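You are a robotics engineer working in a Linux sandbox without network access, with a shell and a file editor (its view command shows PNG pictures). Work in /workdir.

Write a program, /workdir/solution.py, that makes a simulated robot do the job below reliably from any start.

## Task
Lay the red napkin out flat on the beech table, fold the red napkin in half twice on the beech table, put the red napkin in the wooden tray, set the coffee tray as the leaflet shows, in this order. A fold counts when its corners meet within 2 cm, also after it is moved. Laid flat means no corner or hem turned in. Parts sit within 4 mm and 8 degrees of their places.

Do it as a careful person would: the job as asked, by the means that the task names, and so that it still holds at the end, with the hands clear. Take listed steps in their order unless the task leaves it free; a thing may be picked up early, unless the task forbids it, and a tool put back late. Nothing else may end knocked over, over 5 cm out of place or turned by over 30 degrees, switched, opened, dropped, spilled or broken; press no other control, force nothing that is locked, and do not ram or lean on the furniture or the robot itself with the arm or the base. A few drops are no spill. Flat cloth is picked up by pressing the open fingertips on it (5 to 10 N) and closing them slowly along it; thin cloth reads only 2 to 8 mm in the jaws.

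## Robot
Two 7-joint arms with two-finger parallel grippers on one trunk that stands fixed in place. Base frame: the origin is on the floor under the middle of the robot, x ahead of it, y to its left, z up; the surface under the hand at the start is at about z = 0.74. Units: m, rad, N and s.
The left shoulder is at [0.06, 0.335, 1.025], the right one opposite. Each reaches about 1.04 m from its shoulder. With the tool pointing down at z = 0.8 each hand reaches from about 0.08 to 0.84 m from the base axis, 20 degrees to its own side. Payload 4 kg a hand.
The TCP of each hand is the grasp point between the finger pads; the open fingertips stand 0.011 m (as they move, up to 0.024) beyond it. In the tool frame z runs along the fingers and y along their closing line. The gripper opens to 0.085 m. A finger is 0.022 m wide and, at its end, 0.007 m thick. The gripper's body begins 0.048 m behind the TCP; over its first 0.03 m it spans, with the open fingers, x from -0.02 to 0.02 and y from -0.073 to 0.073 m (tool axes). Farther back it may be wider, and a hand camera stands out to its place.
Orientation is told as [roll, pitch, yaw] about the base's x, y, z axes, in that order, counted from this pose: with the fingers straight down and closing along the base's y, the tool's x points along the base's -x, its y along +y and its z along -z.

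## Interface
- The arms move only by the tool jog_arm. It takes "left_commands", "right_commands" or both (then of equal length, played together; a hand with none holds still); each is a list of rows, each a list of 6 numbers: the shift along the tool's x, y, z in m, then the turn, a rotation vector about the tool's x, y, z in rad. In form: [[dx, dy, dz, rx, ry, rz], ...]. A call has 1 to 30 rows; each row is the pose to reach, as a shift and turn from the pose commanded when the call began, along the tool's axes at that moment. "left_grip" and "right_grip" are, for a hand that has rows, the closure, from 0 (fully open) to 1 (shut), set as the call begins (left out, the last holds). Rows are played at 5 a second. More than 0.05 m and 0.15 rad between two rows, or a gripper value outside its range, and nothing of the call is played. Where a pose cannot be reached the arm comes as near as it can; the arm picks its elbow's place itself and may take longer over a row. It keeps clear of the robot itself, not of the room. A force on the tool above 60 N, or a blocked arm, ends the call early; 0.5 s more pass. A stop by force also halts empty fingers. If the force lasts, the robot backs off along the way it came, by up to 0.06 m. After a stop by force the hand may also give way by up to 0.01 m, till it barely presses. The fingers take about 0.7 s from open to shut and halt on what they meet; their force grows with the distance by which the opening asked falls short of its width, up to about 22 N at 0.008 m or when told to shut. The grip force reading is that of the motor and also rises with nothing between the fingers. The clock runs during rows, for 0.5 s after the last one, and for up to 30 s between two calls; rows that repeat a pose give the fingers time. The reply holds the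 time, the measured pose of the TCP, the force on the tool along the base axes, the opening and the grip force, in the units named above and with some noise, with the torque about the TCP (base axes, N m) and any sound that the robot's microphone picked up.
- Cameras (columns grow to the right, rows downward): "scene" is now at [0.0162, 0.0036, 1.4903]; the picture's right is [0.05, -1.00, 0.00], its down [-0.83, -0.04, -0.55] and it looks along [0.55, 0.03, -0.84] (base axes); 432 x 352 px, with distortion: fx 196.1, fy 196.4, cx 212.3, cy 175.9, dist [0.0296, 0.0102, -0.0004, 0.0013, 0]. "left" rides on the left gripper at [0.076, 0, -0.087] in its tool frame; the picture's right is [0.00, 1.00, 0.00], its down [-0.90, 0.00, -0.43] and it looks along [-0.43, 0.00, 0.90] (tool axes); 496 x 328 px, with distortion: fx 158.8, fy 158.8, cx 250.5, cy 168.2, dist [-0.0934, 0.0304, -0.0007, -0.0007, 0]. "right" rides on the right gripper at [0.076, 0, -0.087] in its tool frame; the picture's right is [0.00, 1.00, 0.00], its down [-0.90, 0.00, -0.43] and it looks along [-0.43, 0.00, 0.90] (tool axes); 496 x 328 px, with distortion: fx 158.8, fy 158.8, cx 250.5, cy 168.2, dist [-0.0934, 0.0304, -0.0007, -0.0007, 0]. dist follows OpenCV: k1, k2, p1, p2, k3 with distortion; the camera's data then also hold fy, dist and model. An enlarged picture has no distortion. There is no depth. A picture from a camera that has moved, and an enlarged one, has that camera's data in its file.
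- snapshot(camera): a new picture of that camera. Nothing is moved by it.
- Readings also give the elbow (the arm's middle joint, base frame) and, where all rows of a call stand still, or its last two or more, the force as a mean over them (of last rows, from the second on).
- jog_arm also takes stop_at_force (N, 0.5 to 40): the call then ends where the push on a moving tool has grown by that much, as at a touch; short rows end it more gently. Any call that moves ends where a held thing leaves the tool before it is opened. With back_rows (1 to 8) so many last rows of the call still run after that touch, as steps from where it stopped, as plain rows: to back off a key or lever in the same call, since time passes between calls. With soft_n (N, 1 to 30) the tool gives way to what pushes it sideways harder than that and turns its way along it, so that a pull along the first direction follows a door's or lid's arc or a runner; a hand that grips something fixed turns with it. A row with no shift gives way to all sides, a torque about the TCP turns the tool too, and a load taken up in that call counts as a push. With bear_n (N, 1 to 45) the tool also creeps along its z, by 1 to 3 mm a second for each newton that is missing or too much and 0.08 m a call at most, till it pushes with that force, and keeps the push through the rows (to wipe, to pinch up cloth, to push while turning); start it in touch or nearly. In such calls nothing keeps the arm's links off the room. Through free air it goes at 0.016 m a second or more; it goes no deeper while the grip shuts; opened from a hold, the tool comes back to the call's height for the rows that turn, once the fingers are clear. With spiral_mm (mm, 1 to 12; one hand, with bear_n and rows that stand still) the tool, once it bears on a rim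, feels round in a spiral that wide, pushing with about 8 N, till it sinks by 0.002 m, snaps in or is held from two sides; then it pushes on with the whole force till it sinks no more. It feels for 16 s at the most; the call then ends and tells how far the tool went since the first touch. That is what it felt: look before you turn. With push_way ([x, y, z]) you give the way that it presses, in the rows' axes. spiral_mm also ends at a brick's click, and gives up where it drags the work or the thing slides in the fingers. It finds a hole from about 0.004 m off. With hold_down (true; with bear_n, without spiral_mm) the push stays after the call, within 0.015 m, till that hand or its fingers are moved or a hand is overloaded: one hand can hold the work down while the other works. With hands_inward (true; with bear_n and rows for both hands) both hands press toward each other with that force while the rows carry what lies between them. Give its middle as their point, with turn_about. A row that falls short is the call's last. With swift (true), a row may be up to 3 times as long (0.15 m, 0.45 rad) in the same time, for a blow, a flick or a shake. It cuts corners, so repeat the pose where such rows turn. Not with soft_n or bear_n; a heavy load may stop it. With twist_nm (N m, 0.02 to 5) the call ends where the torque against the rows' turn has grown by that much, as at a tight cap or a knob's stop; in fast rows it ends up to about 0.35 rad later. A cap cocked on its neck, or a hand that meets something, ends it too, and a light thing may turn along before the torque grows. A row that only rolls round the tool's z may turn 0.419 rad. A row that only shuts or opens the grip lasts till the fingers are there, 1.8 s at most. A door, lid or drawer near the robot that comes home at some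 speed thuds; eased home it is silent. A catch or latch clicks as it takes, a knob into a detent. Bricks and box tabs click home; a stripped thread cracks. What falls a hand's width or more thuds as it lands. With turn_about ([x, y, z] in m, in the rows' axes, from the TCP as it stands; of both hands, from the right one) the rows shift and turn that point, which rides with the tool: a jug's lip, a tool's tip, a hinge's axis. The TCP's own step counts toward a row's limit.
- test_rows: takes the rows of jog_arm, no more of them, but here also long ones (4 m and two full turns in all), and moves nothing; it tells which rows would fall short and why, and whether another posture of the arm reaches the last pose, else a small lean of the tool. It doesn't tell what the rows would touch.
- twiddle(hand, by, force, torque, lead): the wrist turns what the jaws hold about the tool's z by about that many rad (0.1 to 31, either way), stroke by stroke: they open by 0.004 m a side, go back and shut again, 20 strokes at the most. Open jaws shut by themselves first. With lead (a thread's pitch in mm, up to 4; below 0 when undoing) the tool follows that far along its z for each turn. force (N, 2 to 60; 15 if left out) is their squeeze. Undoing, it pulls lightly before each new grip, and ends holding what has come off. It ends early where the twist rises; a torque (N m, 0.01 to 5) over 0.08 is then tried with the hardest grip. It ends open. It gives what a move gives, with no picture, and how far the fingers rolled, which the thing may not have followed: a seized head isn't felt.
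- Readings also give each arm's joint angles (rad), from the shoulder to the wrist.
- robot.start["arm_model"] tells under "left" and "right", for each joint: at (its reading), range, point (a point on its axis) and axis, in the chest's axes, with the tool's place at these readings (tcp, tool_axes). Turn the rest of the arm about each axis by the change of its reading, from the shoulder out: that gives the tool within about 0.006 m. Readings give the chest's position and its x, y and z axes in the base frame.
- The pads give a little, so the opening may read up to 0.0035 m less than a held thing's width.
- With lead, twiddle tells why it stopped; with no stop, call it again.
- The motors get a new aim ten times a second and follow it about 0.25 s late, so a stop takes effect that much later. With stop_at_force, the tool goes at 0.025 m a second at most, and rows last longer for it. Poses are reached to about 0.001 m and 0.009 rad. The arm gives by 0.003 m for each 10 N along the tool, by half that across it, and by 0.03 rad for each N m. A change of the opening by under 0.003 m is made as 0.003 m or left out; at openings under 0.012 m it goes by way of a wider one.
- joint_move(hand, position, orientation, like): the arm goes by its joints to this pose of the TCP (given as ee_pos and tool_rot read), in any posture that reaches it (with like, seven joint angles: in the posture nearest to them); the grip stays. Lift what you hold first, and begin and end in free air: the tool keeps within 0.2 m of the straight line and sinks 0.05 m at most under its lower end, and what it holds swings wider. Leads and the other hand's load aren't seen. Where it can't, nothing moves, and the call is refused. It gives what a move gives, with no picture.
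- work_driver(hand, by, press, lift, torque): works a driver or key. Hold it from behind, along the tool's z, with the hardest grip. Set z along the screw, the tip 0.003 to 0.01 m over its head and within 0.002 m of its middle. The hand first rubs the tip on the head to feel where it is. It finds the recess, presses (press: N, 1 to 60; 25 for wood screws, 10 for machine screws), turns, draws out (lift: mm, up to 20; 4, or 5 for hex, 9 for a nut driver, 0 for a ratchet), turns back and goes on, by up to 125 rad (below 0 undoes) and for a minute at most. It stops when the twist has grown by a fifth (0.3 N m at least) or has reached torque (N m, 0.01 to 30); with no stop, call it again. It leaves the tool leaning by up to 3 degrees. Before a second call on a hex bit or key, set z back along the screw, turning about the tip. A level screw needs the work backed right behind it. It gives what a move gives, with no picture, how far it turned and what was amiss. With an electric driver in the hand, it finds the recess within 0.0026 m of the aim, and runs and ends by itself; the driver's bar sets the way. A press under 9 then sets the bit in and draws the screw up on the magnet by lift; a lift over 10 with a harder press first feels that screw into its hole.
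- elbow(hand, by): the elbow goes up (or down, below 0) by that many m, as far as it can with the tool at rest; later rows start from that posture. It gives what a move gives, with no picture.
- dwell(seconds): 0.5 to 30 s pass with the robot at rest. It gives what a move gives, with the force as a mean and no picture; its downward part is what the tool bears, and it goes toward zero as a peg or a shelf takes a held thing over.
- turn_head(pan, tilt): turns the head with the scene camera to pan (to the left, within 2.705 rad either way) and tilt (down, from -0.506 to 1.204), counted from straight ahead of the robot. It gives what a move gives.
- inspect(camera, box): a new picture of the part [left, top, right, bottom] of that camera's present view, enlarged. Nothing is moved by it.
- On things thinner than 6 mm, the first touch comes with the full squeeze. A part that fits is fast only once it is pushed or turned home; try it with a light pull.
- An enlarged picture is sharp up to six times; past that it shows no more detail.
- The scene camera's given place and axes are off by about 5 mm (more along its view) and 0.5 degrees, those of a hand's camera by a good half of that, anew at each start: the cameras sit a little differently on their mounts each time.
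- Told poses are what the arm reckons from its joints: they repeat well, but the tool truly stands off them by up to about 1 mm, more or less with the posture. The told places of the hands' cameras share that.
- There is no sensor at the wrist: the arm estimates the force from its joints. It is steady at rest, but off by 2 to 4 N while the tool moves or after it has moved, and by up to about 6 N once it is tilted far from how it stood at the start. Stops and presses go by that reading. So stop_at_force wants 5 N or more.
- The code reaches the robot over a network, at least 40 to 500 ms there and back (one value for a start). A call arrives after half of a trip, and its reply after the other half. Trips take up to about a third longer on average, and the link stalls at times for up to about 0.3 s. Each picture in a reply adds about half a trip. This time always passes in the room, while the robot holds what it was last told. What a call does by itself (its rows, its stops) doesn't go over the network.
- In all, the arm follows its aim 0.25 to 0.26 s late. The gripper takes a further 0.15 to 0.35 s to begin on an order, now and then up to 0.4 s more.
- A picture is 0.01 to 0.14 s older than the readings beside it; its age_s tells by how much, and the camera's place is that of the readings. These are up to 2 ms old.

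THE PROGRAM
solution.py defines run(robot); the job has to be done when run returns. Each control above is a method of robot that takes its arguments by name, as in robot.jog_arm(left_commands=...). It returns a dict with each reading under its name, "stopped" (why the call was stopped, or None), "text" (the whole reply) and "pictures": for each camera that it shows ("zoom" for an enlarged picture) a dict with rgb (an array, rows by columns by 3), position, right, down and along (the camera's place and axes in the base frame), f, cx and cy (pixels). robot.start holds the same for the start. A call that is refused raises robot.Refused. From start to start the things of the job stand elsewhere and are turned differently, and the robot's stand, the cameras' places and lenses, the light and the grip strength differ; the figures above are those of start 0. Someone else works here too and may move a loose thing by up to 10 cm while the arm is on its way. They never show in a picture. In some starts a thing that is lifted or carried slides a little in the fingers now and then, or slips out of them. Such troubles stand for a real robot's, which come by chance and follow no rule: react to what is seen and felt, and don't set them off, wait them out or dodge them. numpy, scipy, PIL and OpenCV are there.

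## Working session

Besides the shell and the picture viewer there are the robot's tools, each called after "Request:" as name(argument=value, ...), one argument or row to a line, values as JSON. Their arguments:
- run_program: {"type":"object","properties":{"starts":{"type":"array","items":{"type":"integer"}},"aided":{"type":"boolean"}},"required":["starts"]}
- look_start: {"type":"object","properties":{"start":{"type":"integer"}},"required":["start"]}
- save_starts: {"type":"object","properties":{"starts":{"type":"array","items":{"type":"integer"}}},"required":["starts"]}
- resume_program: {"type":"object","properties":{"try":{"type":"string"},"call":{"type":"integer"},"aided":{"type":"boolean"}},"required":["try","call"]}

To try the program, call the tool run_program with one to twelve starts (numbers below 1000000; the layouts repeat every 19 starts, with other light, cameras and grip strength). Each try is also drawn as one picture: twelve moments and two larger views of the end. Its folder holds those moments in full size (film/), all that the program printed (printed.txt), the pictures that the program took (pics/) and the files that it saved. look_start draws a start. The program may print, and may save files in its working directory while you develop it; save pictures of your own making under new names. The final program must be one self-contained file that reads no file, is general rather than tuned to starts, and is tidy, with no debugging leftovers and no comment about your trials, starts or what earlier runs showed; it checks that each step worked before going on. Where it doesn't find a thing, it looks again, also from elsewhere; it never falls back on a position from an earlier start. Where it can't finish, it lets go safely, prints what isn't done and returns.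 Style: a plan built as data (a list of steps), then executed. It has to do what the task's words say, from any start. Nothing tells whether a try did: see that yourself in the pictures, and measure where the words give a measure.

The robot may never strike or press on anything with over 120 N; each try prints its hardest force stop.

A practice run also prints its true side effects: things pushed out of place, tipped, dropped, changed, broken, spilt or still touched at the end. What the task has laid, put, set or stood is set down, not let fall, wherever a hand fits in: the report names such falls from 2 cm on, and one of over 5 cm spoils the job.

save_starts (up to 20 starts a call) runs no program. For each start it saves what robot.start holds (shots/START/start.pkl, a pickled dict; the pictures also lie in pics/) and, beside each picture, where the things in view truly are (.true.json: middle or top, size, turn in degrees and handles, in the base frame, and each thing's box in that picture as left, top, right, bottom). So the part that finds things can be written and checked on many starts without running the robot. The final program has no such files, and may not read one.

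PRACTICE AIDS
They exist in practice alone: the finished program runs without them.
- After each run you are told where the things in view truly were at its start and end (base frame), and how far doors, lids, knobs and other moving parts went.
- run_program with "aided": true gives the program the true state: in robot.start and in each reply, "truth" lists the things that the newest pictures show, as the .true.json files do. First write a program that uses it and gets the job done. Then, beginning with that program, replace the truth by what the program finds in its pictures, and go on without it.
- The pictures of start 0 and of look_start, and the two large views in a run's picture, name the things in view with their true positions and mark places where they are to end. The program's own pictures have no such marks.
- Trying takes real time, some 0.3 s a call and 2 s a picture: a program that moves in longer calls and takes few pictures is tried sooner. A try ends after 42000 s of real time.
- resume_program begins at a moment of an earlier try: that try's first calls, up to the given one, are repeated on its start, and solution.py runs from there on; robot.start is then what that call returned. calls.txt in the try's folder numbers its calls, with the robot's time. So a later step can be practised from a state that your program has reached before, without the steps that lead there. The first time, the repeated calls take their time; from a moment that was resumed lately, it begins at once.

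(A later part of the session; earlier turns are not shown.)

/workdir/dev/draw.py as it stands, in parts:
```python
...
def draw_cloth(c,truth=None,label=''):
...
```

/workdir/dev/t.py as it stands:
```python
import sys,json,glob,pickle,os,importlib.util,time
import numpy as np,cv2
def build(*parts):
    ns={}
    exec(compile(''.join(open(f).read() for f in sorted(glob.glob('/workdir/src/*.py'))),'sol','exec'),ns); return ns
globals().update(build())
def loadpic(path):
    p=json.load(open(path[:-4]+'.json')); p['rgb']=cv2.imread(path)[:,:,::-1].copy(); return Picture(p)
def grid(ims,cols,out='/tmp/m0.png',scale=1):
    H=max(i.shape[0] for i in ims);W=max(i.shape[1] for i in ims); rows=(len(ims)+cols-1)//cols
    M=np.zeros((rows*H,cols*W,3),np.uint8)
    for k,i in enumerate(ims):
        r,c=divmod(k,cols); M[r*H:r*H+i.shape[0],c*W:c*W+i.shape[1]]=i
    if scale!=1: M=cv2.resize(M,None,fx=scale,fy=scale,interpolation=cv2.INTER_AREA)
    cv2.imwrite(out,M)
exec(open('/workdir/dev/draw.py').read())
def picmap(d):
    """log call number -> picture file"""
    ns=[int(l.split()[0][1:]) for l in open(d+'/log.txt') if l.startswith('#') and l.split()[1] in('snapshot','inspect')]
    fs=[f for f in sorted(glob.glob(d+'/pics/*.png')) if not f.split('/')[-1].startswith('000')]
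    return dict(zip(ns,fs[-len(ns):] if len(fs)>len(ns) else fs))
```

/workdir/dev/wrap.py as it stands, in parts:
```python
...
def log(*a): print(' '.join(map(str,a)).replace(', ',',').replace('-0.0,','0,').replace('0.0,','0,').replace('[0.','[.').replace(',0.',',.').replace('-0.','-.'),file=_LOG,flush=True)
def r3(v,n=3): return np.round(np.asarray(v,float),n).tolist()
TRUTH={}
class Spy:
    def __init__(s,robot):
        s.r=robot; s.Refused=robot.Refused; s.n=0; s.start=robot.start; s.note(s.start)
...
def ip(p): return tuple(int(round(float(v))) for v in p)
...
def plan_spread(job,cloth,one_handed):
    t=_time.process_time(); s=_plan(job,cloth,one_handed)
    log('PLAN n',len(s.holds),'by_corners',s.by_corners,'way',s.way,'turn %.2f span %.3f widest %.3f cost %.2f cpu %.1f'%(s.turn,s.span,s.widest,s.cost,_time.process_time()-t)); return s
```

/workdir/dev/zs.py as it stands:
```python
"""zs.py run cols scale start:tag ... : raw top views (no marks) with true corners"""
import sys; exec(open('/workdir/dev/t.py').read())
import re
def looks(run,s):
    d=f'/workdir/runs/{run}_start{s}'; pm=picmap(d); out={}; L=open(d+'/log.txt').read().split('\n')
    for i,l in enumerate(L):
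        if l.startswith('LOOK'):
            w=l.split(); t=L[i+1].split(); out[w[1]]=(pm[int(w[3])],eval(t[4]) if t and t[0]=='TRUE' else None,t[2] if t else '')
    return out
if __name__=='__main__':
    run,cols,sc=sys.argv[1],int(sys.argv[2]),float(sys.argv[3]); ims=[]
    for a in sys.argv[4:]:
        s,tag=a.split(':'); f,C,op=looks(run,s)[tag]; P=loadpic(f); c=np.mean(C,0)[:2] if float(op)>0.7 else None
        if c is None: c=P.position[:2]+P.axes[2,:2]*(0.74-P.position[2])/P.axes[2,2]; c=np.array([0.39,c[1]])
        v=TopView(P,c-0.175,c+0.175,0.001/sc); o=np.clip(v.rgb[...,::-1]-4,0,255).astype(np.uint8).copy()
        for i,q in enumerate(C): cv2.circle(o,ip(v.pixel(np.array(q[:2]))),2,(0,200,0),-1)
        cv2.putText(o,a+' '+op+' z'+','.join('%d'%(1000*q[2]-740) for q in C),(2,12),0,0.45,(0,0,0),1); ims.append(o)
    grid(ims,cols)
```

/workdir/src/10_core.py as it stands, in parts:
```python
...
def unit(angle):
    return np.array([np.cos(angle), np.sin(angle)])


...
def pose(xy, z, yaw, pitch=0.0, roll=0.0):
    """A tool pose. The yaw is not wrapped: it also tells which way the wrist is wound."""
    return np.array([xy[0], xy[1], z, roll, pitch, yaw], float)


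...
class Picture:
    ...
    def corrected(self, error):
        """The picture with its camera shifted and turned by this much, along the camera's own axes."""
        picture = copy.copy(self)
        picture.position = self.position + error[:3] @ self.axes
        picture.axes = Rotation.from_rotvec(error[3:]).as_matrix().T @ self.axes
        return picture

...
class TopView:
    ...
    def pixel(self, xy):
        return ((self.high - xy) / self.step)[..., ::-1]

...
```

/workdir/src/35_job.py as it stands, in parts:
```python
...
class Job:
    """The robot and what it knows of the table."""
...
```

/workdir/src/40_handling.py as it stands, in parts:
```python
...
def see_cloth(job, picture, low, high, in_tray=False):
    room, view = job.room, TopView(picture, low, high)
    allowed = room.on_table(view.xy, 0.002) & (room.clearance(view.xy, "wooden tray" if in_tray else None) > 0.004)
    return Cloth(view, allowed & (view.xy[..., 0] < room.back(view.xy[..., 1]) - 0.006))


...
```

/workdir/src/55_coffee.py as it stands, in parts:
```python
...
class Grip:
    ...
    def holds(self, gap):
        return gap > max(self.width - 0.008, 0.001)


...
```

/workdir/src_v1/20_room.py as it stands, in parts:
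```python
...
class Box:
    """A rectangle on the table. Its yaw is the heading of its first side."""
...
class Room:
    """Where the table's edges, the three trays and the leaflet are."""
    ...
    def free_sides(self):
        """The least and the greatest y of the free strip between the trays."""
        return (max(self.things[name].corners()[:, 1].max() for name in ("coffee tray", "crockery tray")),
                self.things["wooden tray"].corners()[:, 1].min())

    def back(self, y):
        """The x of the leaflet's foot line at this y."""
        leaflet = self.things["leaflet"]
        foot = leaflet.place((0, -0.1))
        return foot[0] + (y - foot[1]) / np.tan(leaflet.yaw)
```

View /tmp/m1.png

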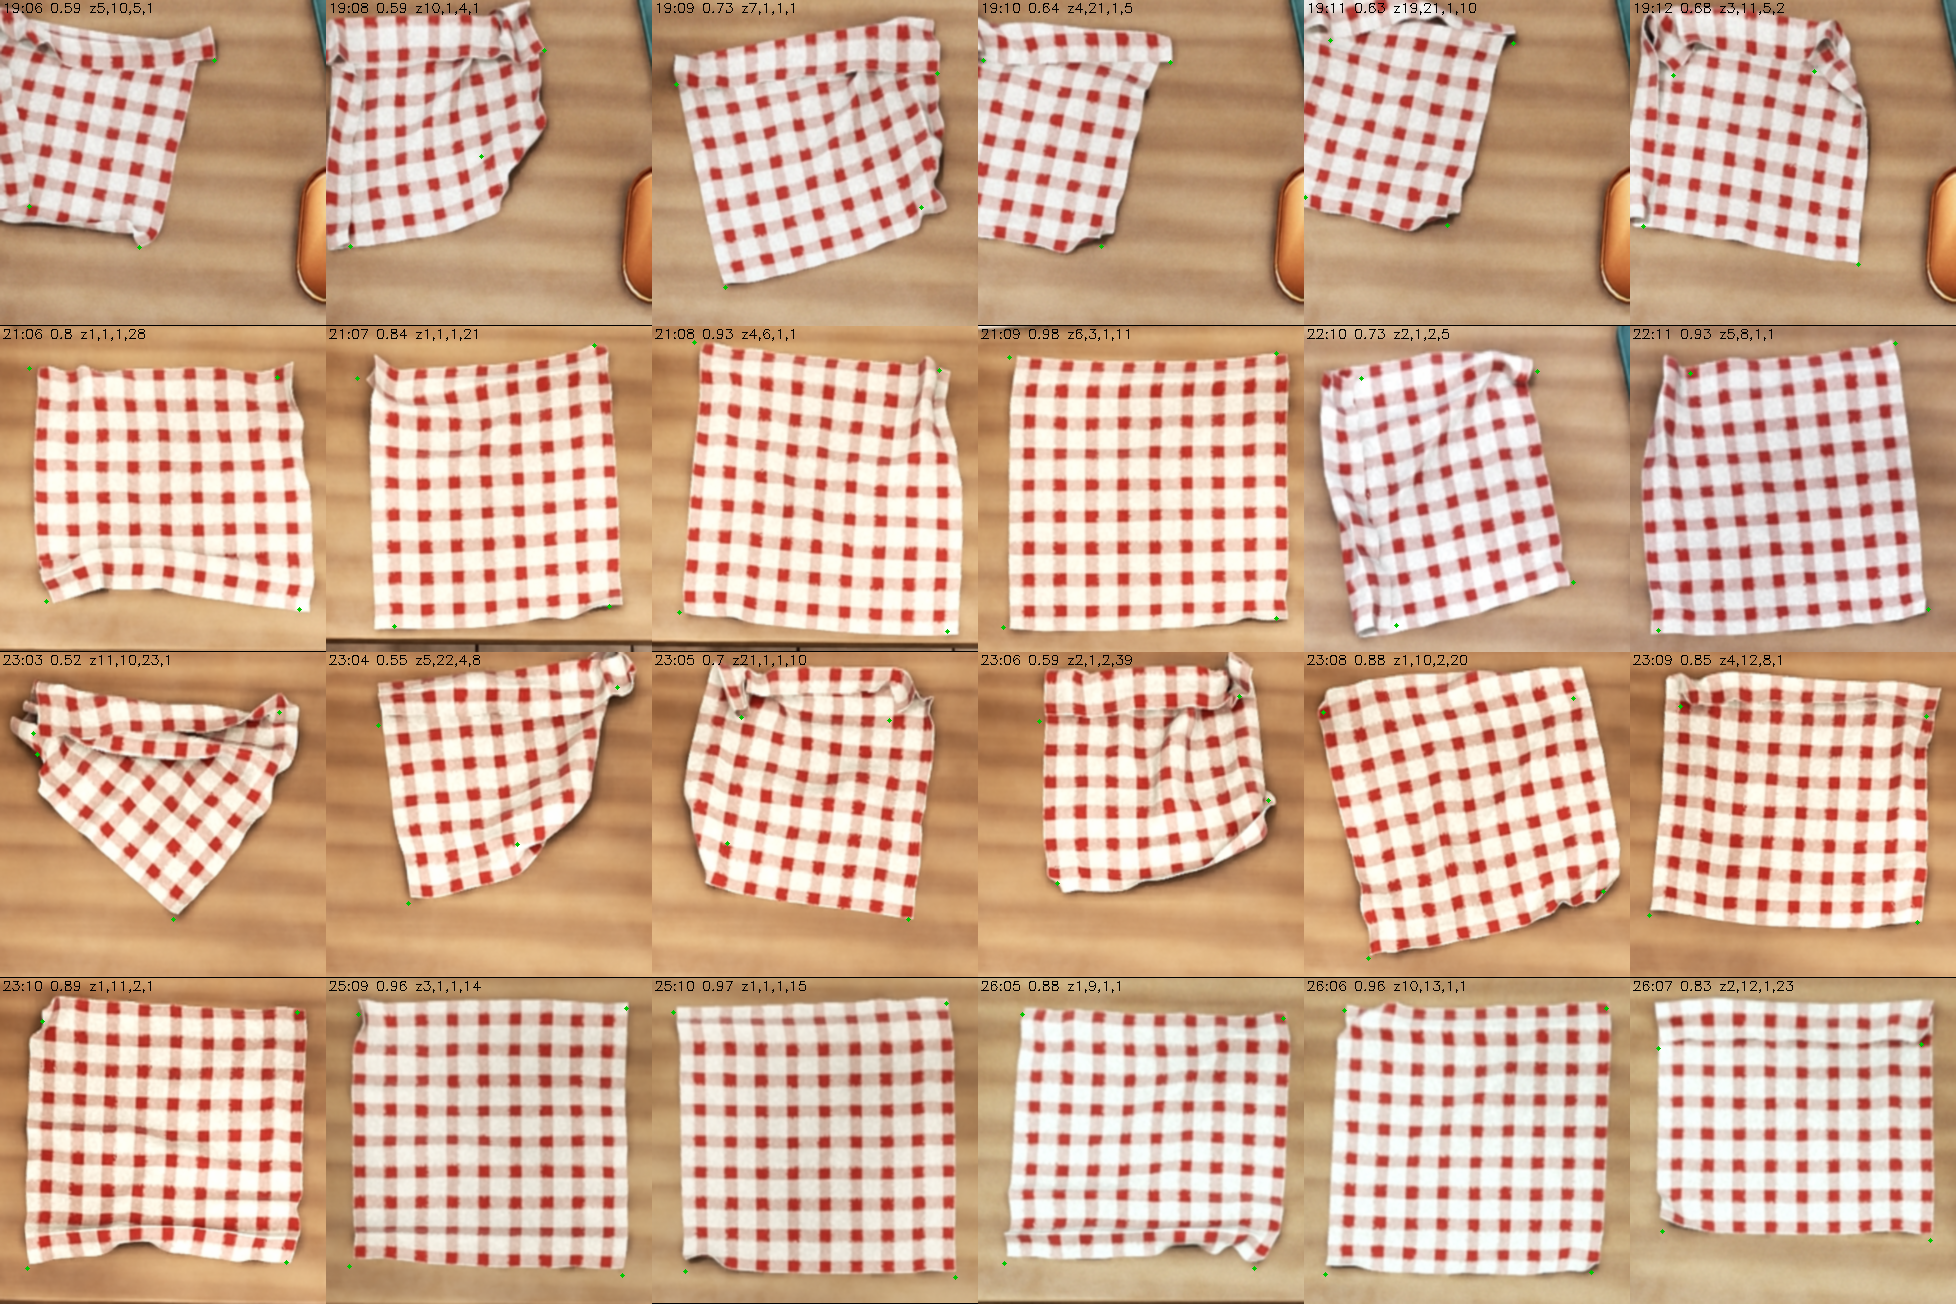

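View /tmp/m0.png

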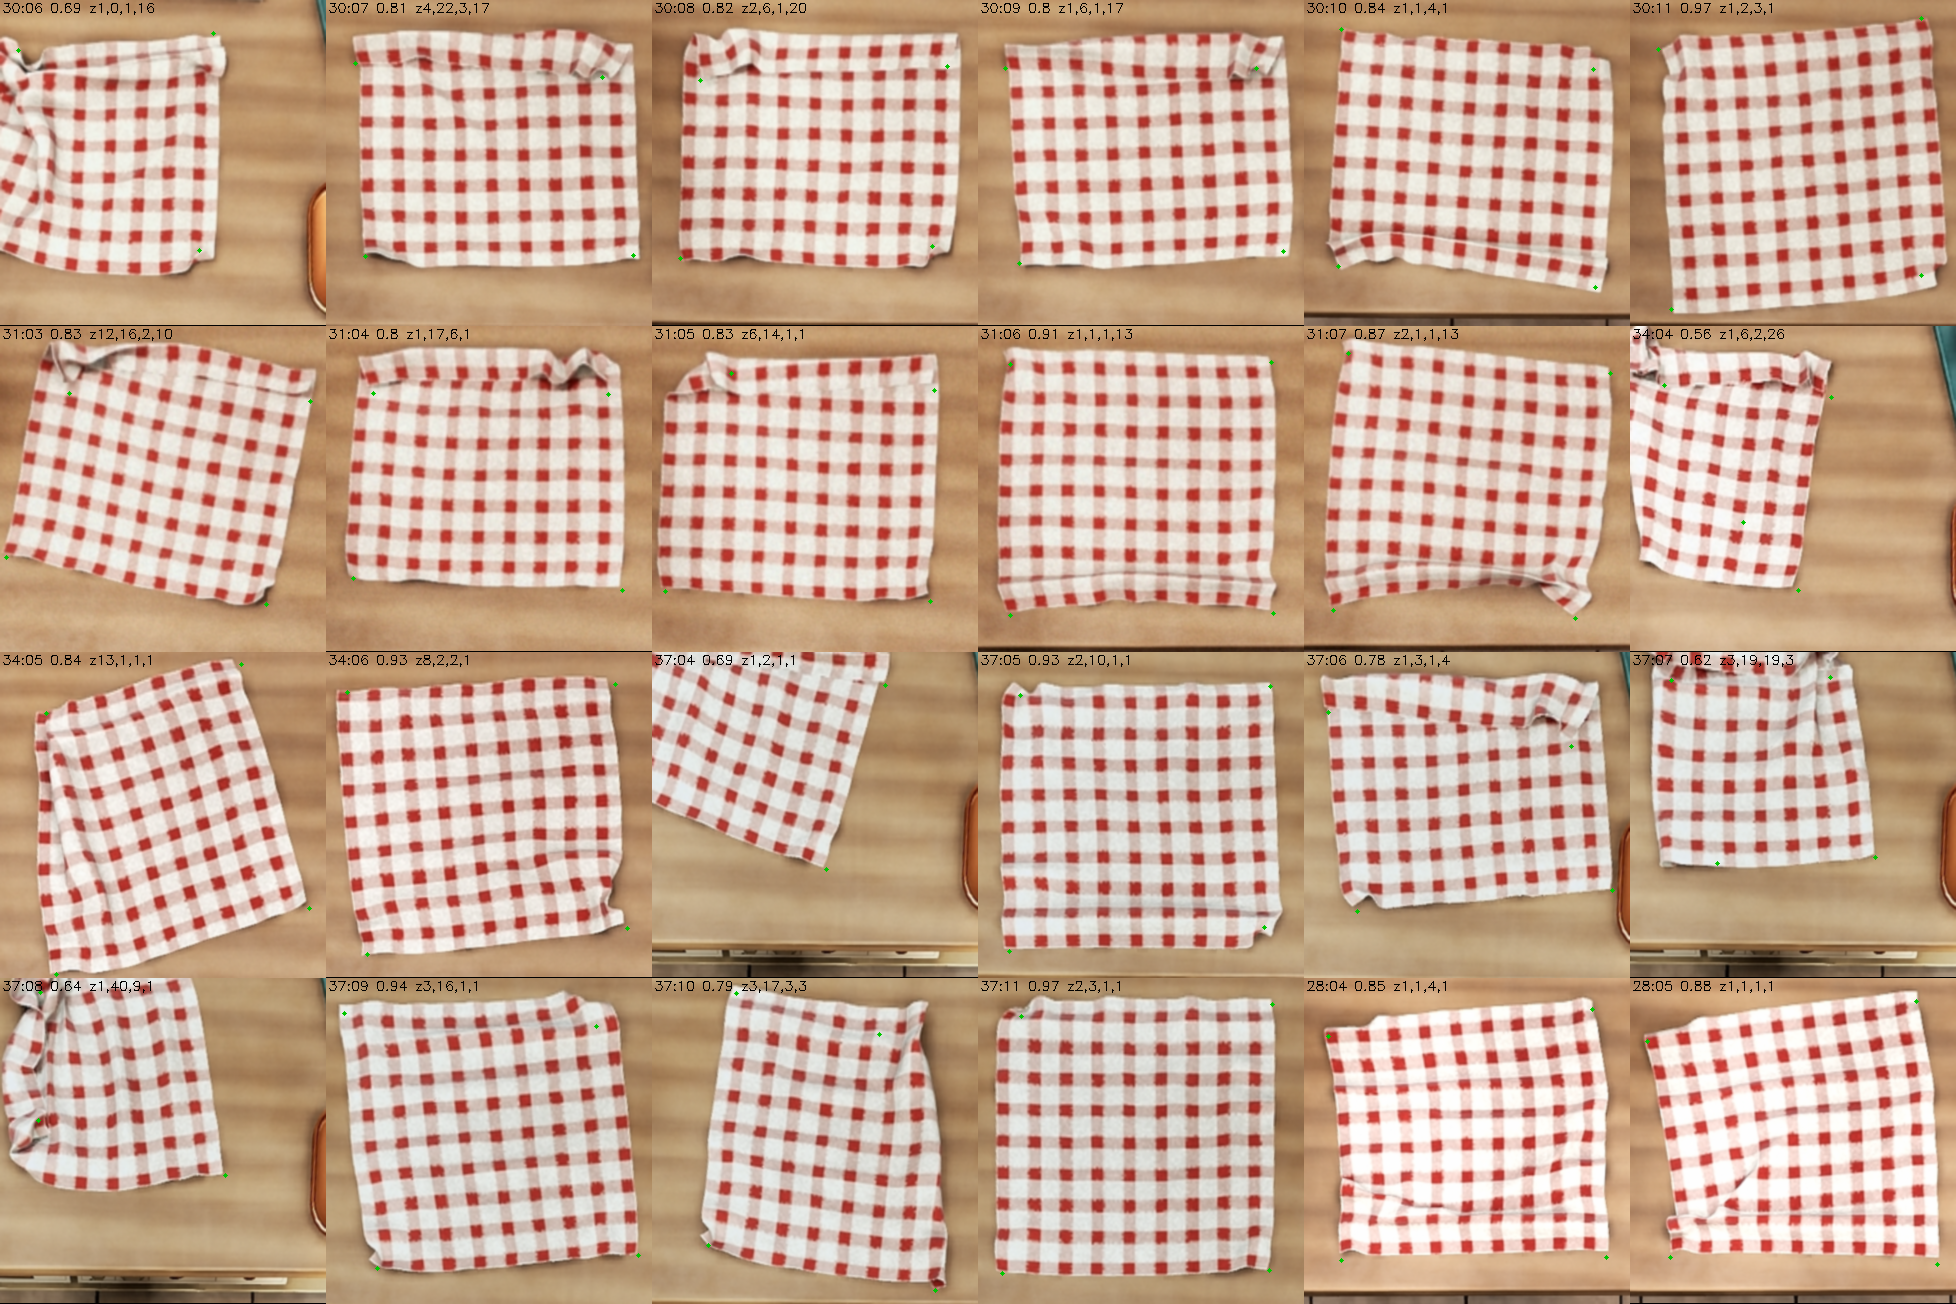

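```bash
cd /workdir; awk '/^LOOK 06/,/^LOOK 07/' runs/016_start34/log.txt | sed 's/ q\[[^]]*\]//g' | cut -c1-230; echo; awk '/^LOOK 05/,/^LOOK 06/' runs/016_start31/log.txt | sed 's/ q\[[^]]*\]//g' | cut -c1-230; grep -h -A1 '^ROOM' runs/016_start*/log.txt | grep ROOM | cut -c1-250 | head -12; grep -h '^SIDES' runs/016_start*/log.txt
```

```text
LOOK 06 call 90 t 174.9 area 0.950 hem 0.88 sides [.285,.283,.263,.288] bulge 0.015 corners [([.519,.204],.92,0),([.236,.175],.92,1),([.533,-.086],.77,1)]
TRUE 06 0.93 0.758 [[.269,-.098,.748],[.532,-.085,.742],[.523,.203,.742],[.241,.181,.741]] [263,280,282,288,393,394]
PLAN n 2 by_corners True way 1 turn -.06 span 0.261 widest 0.263 cost 0.23 cpu 0.1
TAKE {'left': ('corner',[.494,.188],92,.04),'right': ('corner',[.509,-.075],-94,.04)}
#91 jog_ 5 {'swift': True,'left_grip': 0.53,'right_grip': 0.53} t 177.2  L [.494,.187,.867] [0,0,1.59] F[0,-2.0,-.0] gap 0.0399 R [.509,-.075,.867] [0,0,-1.63] F[2.0,1.0,2.0] gap 0.0405
#92 snapshot left
  like 0.98
#93 snapshot right
  like 0.99
NEAR True {'left': [3.0,1.0],'right': [-1.0,1.0]}
#94 jog_ 4 {} t 179.3  L [.497,.188,.766] [0,0,1.59] F[0,-2.0,.0] gap 0.0399 R [.508,-.074,.767] [0,0,-1.63] F[2.0,0,.0] gap 0.0408
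#95 jog_ 4 {'bear_n': 7} t 180.7  L [.497,.188,.763] [0,0,1.59] F[-1.0,0,9.0] gap 0.0405 R [.509,-.072,.764] [0,0,-1.63] F[1.0,-1.0,6.0] gap 0.0408
#96 jog_ 4 {'bear_n': 7,'left_grip': 1.0,'right_grip': 1.0} t 184.2  L [.497,.187,.766] [0,0,1.6] F[-2.0,-2.0,6.0] gap 0.0021 R [.508,-.07,.765] [0,.01,-1.63] F[1.0,1.0,7.0] gap 0.0021
#97 jog_ 13 {} t 187.4  L [.236,.182,1.097] [.01,0,1.57] F[0,-2.0,-.0] gap 0.0021 R [.235,-.077,1.099] [0,0,-1.57] F[2.0,0,1.0] gap 0.0021
#98 jog_ 1 {'stop_at_force': 5} t 188.2  L [.236,.185,1.097] [.01,0,1.57] F[0,-2.0,-.0] gap 0.0021 R [.236,-.079,1.098] [0,0,-1.57] F[2.0,1.0,2.0] gap 0.0021
#99 jog_ 18 {} t 192.6  L [.495,.184,.765] [0,0,1.57] F[0,-2.0,1.0] gap 0.0021 R [.495,-.081,.767] [0,0,-1.57] F[3.0,2.0,1.0] gap 0.0021
#100 jog_ 2 {'bear_n': 4} t 193.7  L [.495,.184,.765] [0,0,1.57] F[-1.0,-2.0,4.0] gap 0.0021 R [.495,-.081,.766] [0,0,-1.57] F[3.0,2.0,3.0] gap 0.0021
#101 jog_ 7 {'bear_n': 4,'left_grip': 0.48,'right_grip': 0.48} t 195.7  L [.53,.188,.763] [.01,0,1.57] F[0,-1.0,4.0] gap 0.0447 R [.53,-.085,.763] [0,0,-1.58] F[1.0,0,2.0] gap 0.0444
#102 jog_ 2 {} t 196.7  L [.53,.189,.821] [0,0,1.57] F[-1.0,-2.0,-.0] gap 0.0444 R [.53,-.086,.823] [0,0,-1.58] F[2.0,2.0,1.0] gap 0.0444
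#103 jog_ 5 {'swift': True} t 198.6  L [.419,.404,1.018] [0,0,1.57] F[-1.0,-2.0,-.0] gap 0.0444 R [.421,-.28,1.02] [0,0,-1.57] F[3.0,1.0,1.0] gap 0.0444
#104 inspect scene
LOOK 07 call 104 t 198.6 area 0.998 hem 0.94 sides [.29,.295,.281,.288] bulge 0.008 corners [([.548,.197],.92,0),([.257,.19],.92,1),([.263,-.106],.94,0),([.546,-.091],.77,1)]

LOOK 05 call 76 t 164.7 area 0.862 hem 0.79 sides [.256,.286,.256,.246] bulge 0.035 corners [([.263,.235],.94,0),([.254,-.051],.85,1)]
TRUE 05 0.83 0.759 [[.487,-.052,.746],[.26,-.047,.754],[.271,.238,.741],[.506,.167,.741]] [219,227,245,285,326,361]
PLAN n 2 by_corners True way -1 turn 0.04 span 0.255 widest 0.263 cost 0.73 cpu 0.1
TAKE {'left': ('corner',[.287,.223],87,.04),'right': ('corner',[.276,-.036],-80,.04)}
#77 jog_ 6 {'swift': True,'left_grip': 0.53,'right_grip': 0.53} t 167.6  L [.286,.222,.867] [0,0,1.51] F[-1.0,-1.0,1.0] gap 0.0403 R [.276,-.036,.868] [0,0,-1.39] F[2.0,1.0,1.0] gap 0.0399
#78 snapshot left
  like 0.96
#79 snapshot right
  like 0.99
NEAR True {'left': [7.0,1.0],'right': [7.0,3.0]}
#80 jog_ 4 {} t 170.2  L [.293,.224,.766] [0,0,1.51] F[-1.0,0,2.0] gap 0.0399 R [.284,-.034,.768] [0,0,-1.39] F[1.0,1.0,1.0] gap 0.0399
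#81 jog_ 4 {'bear_n': 7} t 171.8  L [.293,.224,.764] [0,0,1.51] F[-1.0,0,7.0] gap 0.0403 R [.284,-.03,.764] [0,0,-1.39] F[2.0,-2.0,5.0] gap 0.0403
#82 jog_ 4 {'bear_n': 7,'left_grip': 1.0,'right_grip': 1.0} t 178.2  L [.293,.223,.765] [0,0,1.51] F[0,1.0,9.0] gap 0.0024 R [.284,-.028,.765] [0,0,-1.39] F[0,-1.0,8.0] gap 0.0024
#83 jog_ 13 {} t 181.7  L [.557,.182,1.097] [0,0,1.57] F[-2.0,-1.0,.0] gap 0.0021 R [.555,-.073,1.097] [0,0,-1.57] F[2.0,0,1.0] gap 0.0024
#84 jog_ 1 {'stop_at_force': 5} t 182.8  L [.557,.187,1.097] [0,0,1.57] F[0,-2.0,1.0] gap 0.0021 R [.555,-.078,1.097] [0,0,-1.57] F[2.0,2.0,2.0] gap 0.0024
#85 jog_ 17 {} t 186.9  L [.286,.186,.767] [0,0,1.57] F[-1.0,-1.0,.0] gap 0.0021 R [.285,-.078,.766] [0,0,-1.57] F[2.0,1.0,3.0] gap 0.0024
#86 jog_ 2 {'bear_n': 4} t 188.2  L [.287,.186,.766] [0,0,1.57] F[-1.0,-2.0,1.0] gap 0.0021 R [.286,-.078,.766] [0,0,-1.57] F[2.0,0,3.0] gap 0.0024
#87 jog_ 7 {'bear_n': 4,'left_grip': 0.48,'right_grip': 0.48} t 190.4  L [.252,.19,.765] [0,0,1.57] F[1.0,0,1.0] gap 0.0448 R [.25,-.082,.765] [0,0,-1.57] F[2.0,0,1.0] gap 0.0444
#88 jog_ 2 {} t 191.7  L [.251,.19,.825] [0,0,1.57] F[0,-2.0,1.0] gap 0.0448 R [.25,-.082,.824] [0,0,-1.57] F[1.0,1.0,.0] gap 0.0444
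#89 jog_ 5 {'swift': True} t 194.4  L [.42,.401,1.02] [0,0,1.57] F[-1.0,-1.0,-.0] gap 0.0448 R [.419,-.28,1.02] [0,0,-1.57] F[2.0,2.0,1.0] gap 0.0444
#90 inspect scene
LOOK 06 call 90 t 194.4 area 0.928 hem 0.91 sides [.28,.283,.272,.282] bulge 0.012 corners [([.228,.19],.93,0),([.23,-.09],.82,1),([.504,-.091],.9,0)]
ROOM 0.2099999999999999 0.6425000000000001 {'crockery tray': ([.52,-.302],-78),'wooden tray': ([.396,.235],-120),'leaflet': ([.745,-.057],-82),'coffee tray': ([.308,-.265],-94)} {'left': [0,-1.2,3.0,0,0,.0],'right': [-.5,.2,-.2,0,0,.0],'scene': [-2.5
ROOM 0.20950000000000002 0.546 {'crockery tray': ([.528,-.41],-78),'wooden tray': ([.387,.294],-92),'leaflet': ([.669,-.024],-86),'coffee tray': ([.304,-.446],-90)} {'left': [2.3,-1.5,2.8,0,0,.0],'right': [-.8,1.5,-3.5,0,0,.0],'scene': [-10,-6.3,4.0,
ROOM 0.254 0.602 {'crockery tray': ([.568,-.362],-78),'wooden tray': ([.516,.258],-88),'leaflet': ([.774,.008],-86),'coffee tray': ([.356,-.366],-90)} {'left': [.2,1.5,2.3,0,0,.0],'right': [-.5,-1.8,7.2,0,0,.0],'scene': [10,0,0,0,0,.0]}
ROOM 0.20599999999999996 0.5539999999999999 {'crockery tray': ([.52,-.406],-80),'wooden tray': ([.428,.194],-62),'leaflet': ([.746,-.037],-84),'coffee tray': ([.304,-.378],-90)} {'left': [.8,-2.0,6.2,0,0,.0],'right': [-.2,2.0,6.2,0,0,.0],'scene': [-1
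ROOM 0.2064999999999999 0.593 {'crockery tray': ([.52,-.351],-78),'wooden tray': ([.404,.305],-89),'leaflet': ([.714,.025],-90),'coffee tray': ([.304,-.279],-88)} {'left': [-.8,.5,4.0,0,0,.0],'right': [-.2,3.0,4.8,0,0,.0],'scene': [-5.0,6.3,-4.1,0,0,
ROOM 0.20149999999999996 0.6439999999999999 {'crockery tray': ([.516,-.308],-78),'wooden tray': ([.448,.244],-78),'leaflet': ([.721,.026],-94),'coffee tray': ([.296,-.292],-94)} {'left': [3.5,.8,4.0,0,0,.0],'right': [-.5,.5,-3.0,0,0,.0],'scene': [0,1
ROOM 0.20149999999999996 0.6469999999999998 {'crockery tray': ([.52,-.309],-78),'wooden tray': ([.416,.299],-56),'leaflet': ([.741,.017],-94),'coffee tray': ([.304,-.337],-86)} {'left': [-1.2,1.2,7.2,0,0,.0],'right': [-1.2,.5,0,0,0,.0],'scene': [5.0,
ROOM 0.20450000000000002 0.6389999999999999 {'crockery tray': ([.518,-.317],-78),'wooden tray': ([.406,.383],-88),'leaflet': ([.68,.093],-94),'coffee tray': ([.298,-.285],-92)} {'left': [-.5,2.0,7.8,0,0,.0],'right': [1.0,2.5,5.8,0,0,.0],'scene': [5.0
ROOM 0.20149999999999996 0.6444999999999999 {'crockery tray': ([.516,-.308],-78),'wooden tray': ([.456,.3],-77),'leaflet': ([.753,.012],-88),'coffee tray': ([.304,-.292],-94)} {'left': [-2.0,-1.5,3.5,0,0,.0],'right': [-.5,3.0,-.2,0,0,.0],'scene': [7.
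ROOM 0.2059999999999999 0.546 {'crockery tray': ([.528,-.398],-76),'wooden tray': ([.376,.29],-104),'leaflet': ([.741,-.134],-80),'coffee tray': ([.304,-.362],-84)} {'left': [-.8,-.5,4.8,0,0,.0],'right': [-1.0,.2,-3.3,0,0,.0],'scene': [-10,0,0,0,0,.0
ROOM 0.20499999999999996 0.6499999999999999 {'crockery tray': ([.527,-.31],-78),'wooden tray': ([.431,.234],-86),'leaflet': ([.725,.068],-94),'coffee tray': ([.311,-.306],-90)} {'left': [-1.2,1.0,5.0,0,0,.0],'right': [-.2,.5,-2.8,0,0,.0],'scene': [10
ROOM 0.244 0.6499999999999999 {'crockery tray': ([.562,-.314],-78),'wooden tray': ([.43,.29],-102),'leaflet': ([.776,.026],-90),'coffee tray': ([.346,-.29],-92)} {'left': [-.8,3.5,6.0,0,0,.0],'right': [-1.5,0,-.2,0,0,.0],'scene': [10,8.4,-5.4,0,0,.0]
SIDES (np.float64(-.13557275818671252),np.float64(0.29705395676645385))
SIDES (np.float64(-.25819846327324925),np.float64(0.24180153672675078))
SIDES (np.float64(-.21019846327324918),np.float64(0.2898015367267509))
SIDES (np.float64(-.2530000000000001),np.float64(0.21515730686701964))
SIDES (np.float64(-.15145868436992546),np.float64(0.33587132765217637))
SIDES (np.float64(-.15619846327324913),np.float64(0.3434154735698664))
SIDES (np.float64(-.15719846327324918),np.float64(0.296319555741022))
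SIDES (np.float64(-.1574586843699255),np.float64(0.3425413156300744))
SIDES (np.float64(-.15569846327324918),np.float64(0.34061981462452695))
SIDES (np.float64(-.22984512833389192),np.float64(0.24057525535787247))
SIDES (np.float64(-.15819846327324913),np.float64(0.3443015367267509))
SIDES (np.float64(-.16219846327324913),np.float64(0.33780153672675084))
```

```bash
cd /workdir; cat > dev/pb.py <<'EOF'
"""planner bench on saved looks"""
import sys; exec(open('/workdir/dev/zs.py').read().split("if __name__")[0])
class FakeRig: pass
def job_of(run,s):
    L=open(f'/workdir/runs/{run}_start{s}/log.txt').read().split('\n')
    l=[x for x in L if x.startswith('ROOM')][0]; w=l.split(' ',3); things,errs=w[3].split('} {'); things=eval(things+'}'); errs=eval('{'+errs)
    room=Room.__new__(Room); room.front,room.left=float(w[1]),float(w[2])
    size={'crockery tray':(.27,.19),'wooden tray':(.245,.245),'leaflet':(.42,.2),'coffee tray':(.25,.15)}
    room.things={n:Box(c,np.radians(y),size[n]) for n,(c,y) in things.items()}
    sides=eval([x for x in L if x.startswith('SIDES')][0][6:])
    room.things['wooden tray'].centre[1]+=sides[1]-room.free_sides()[1]
    job=Job.__new__(Job); job.room=room; job.misses=0; job.chance=np.random.default_rng(0); job.rig=FakeRig()
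    r,l=room.free_sides(); job.rig.aim={'left':pose((0.42,max(l+.06,.28)),1.02,np.pi/2),'right':pose((0.42,min(r-.06,-.28)),1.02,-np.pi/2)}
    job.err=np.array(errs['scene'])/1000; return job
def cloth_of(job,f):
    room=job.room; right,left=room.free_sides(); low=(room.front-0.01,right-0.02); high=(max(room.back(right),room.back(left)),left+0.02)
    return see_cloth(job,loadpic(f).corrected(job.err),low,high)
def crop(o,c,half=185):
    p=ip(c.view.pixel(c.outline.min(0)/2+c.outline.max(0)/2)); o=cv2.copyMakeBorder(o,half,half,half,half,cv2.BORDER_CONSTANT); return o[p[1]:p[1]+2*half,p[0]:p[0]+2*half].copy()
def show_plan(run,s,tag):
    job=job_of(run,s); f,C,op=looks(run,s)[tag]; c=cloth_of(job,f); sp=plan_spread(job,c,False); o=draw_cloth(c,None,'')
    for h,p in sp.holds.items():
        col=(0,200,0) if h=='left' else (255,200,0); a=unit(p.ridge); b=unit(p.ridge+np.pi/2)*p.opening/2
        for sg in(1,-1): cv2.line(o,ip(c.view.pixel(p.spot+sg*b-0.011*a)),ip(c.view.pixel(p.spot+sg*b+0.011*a)),col,4)
    o=crop(o,c); cv2.putText(o,'%s:%s %s w%d t%.1f s%.2f c%.2f'%(s,tag,op,sp.way,sp.turn,sp.span,sp.cost),(2,14),0,0.5,(0,0,0),2); return o
if __name__=='__main__':
    run,cols,sc=sys.argv[1],int(sys.argv[2]),float(sys.argv[3])
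    grid([show_plan(run,*a.split(':')) for a in sys.argv[4:]],cols,scale=sc)
EOF
python3 dev/pb.py 016 6 0.88 19:06 19:08 19:09 19:10 19:11 21:07 22:10 23:04 23:05 23:06 23:08 25:10 26:06 26:07 30:07 30:08 31:03 31:04 31:06 37:05 37:06 37:09 37:10 28:04
```

```text
(no output)
```

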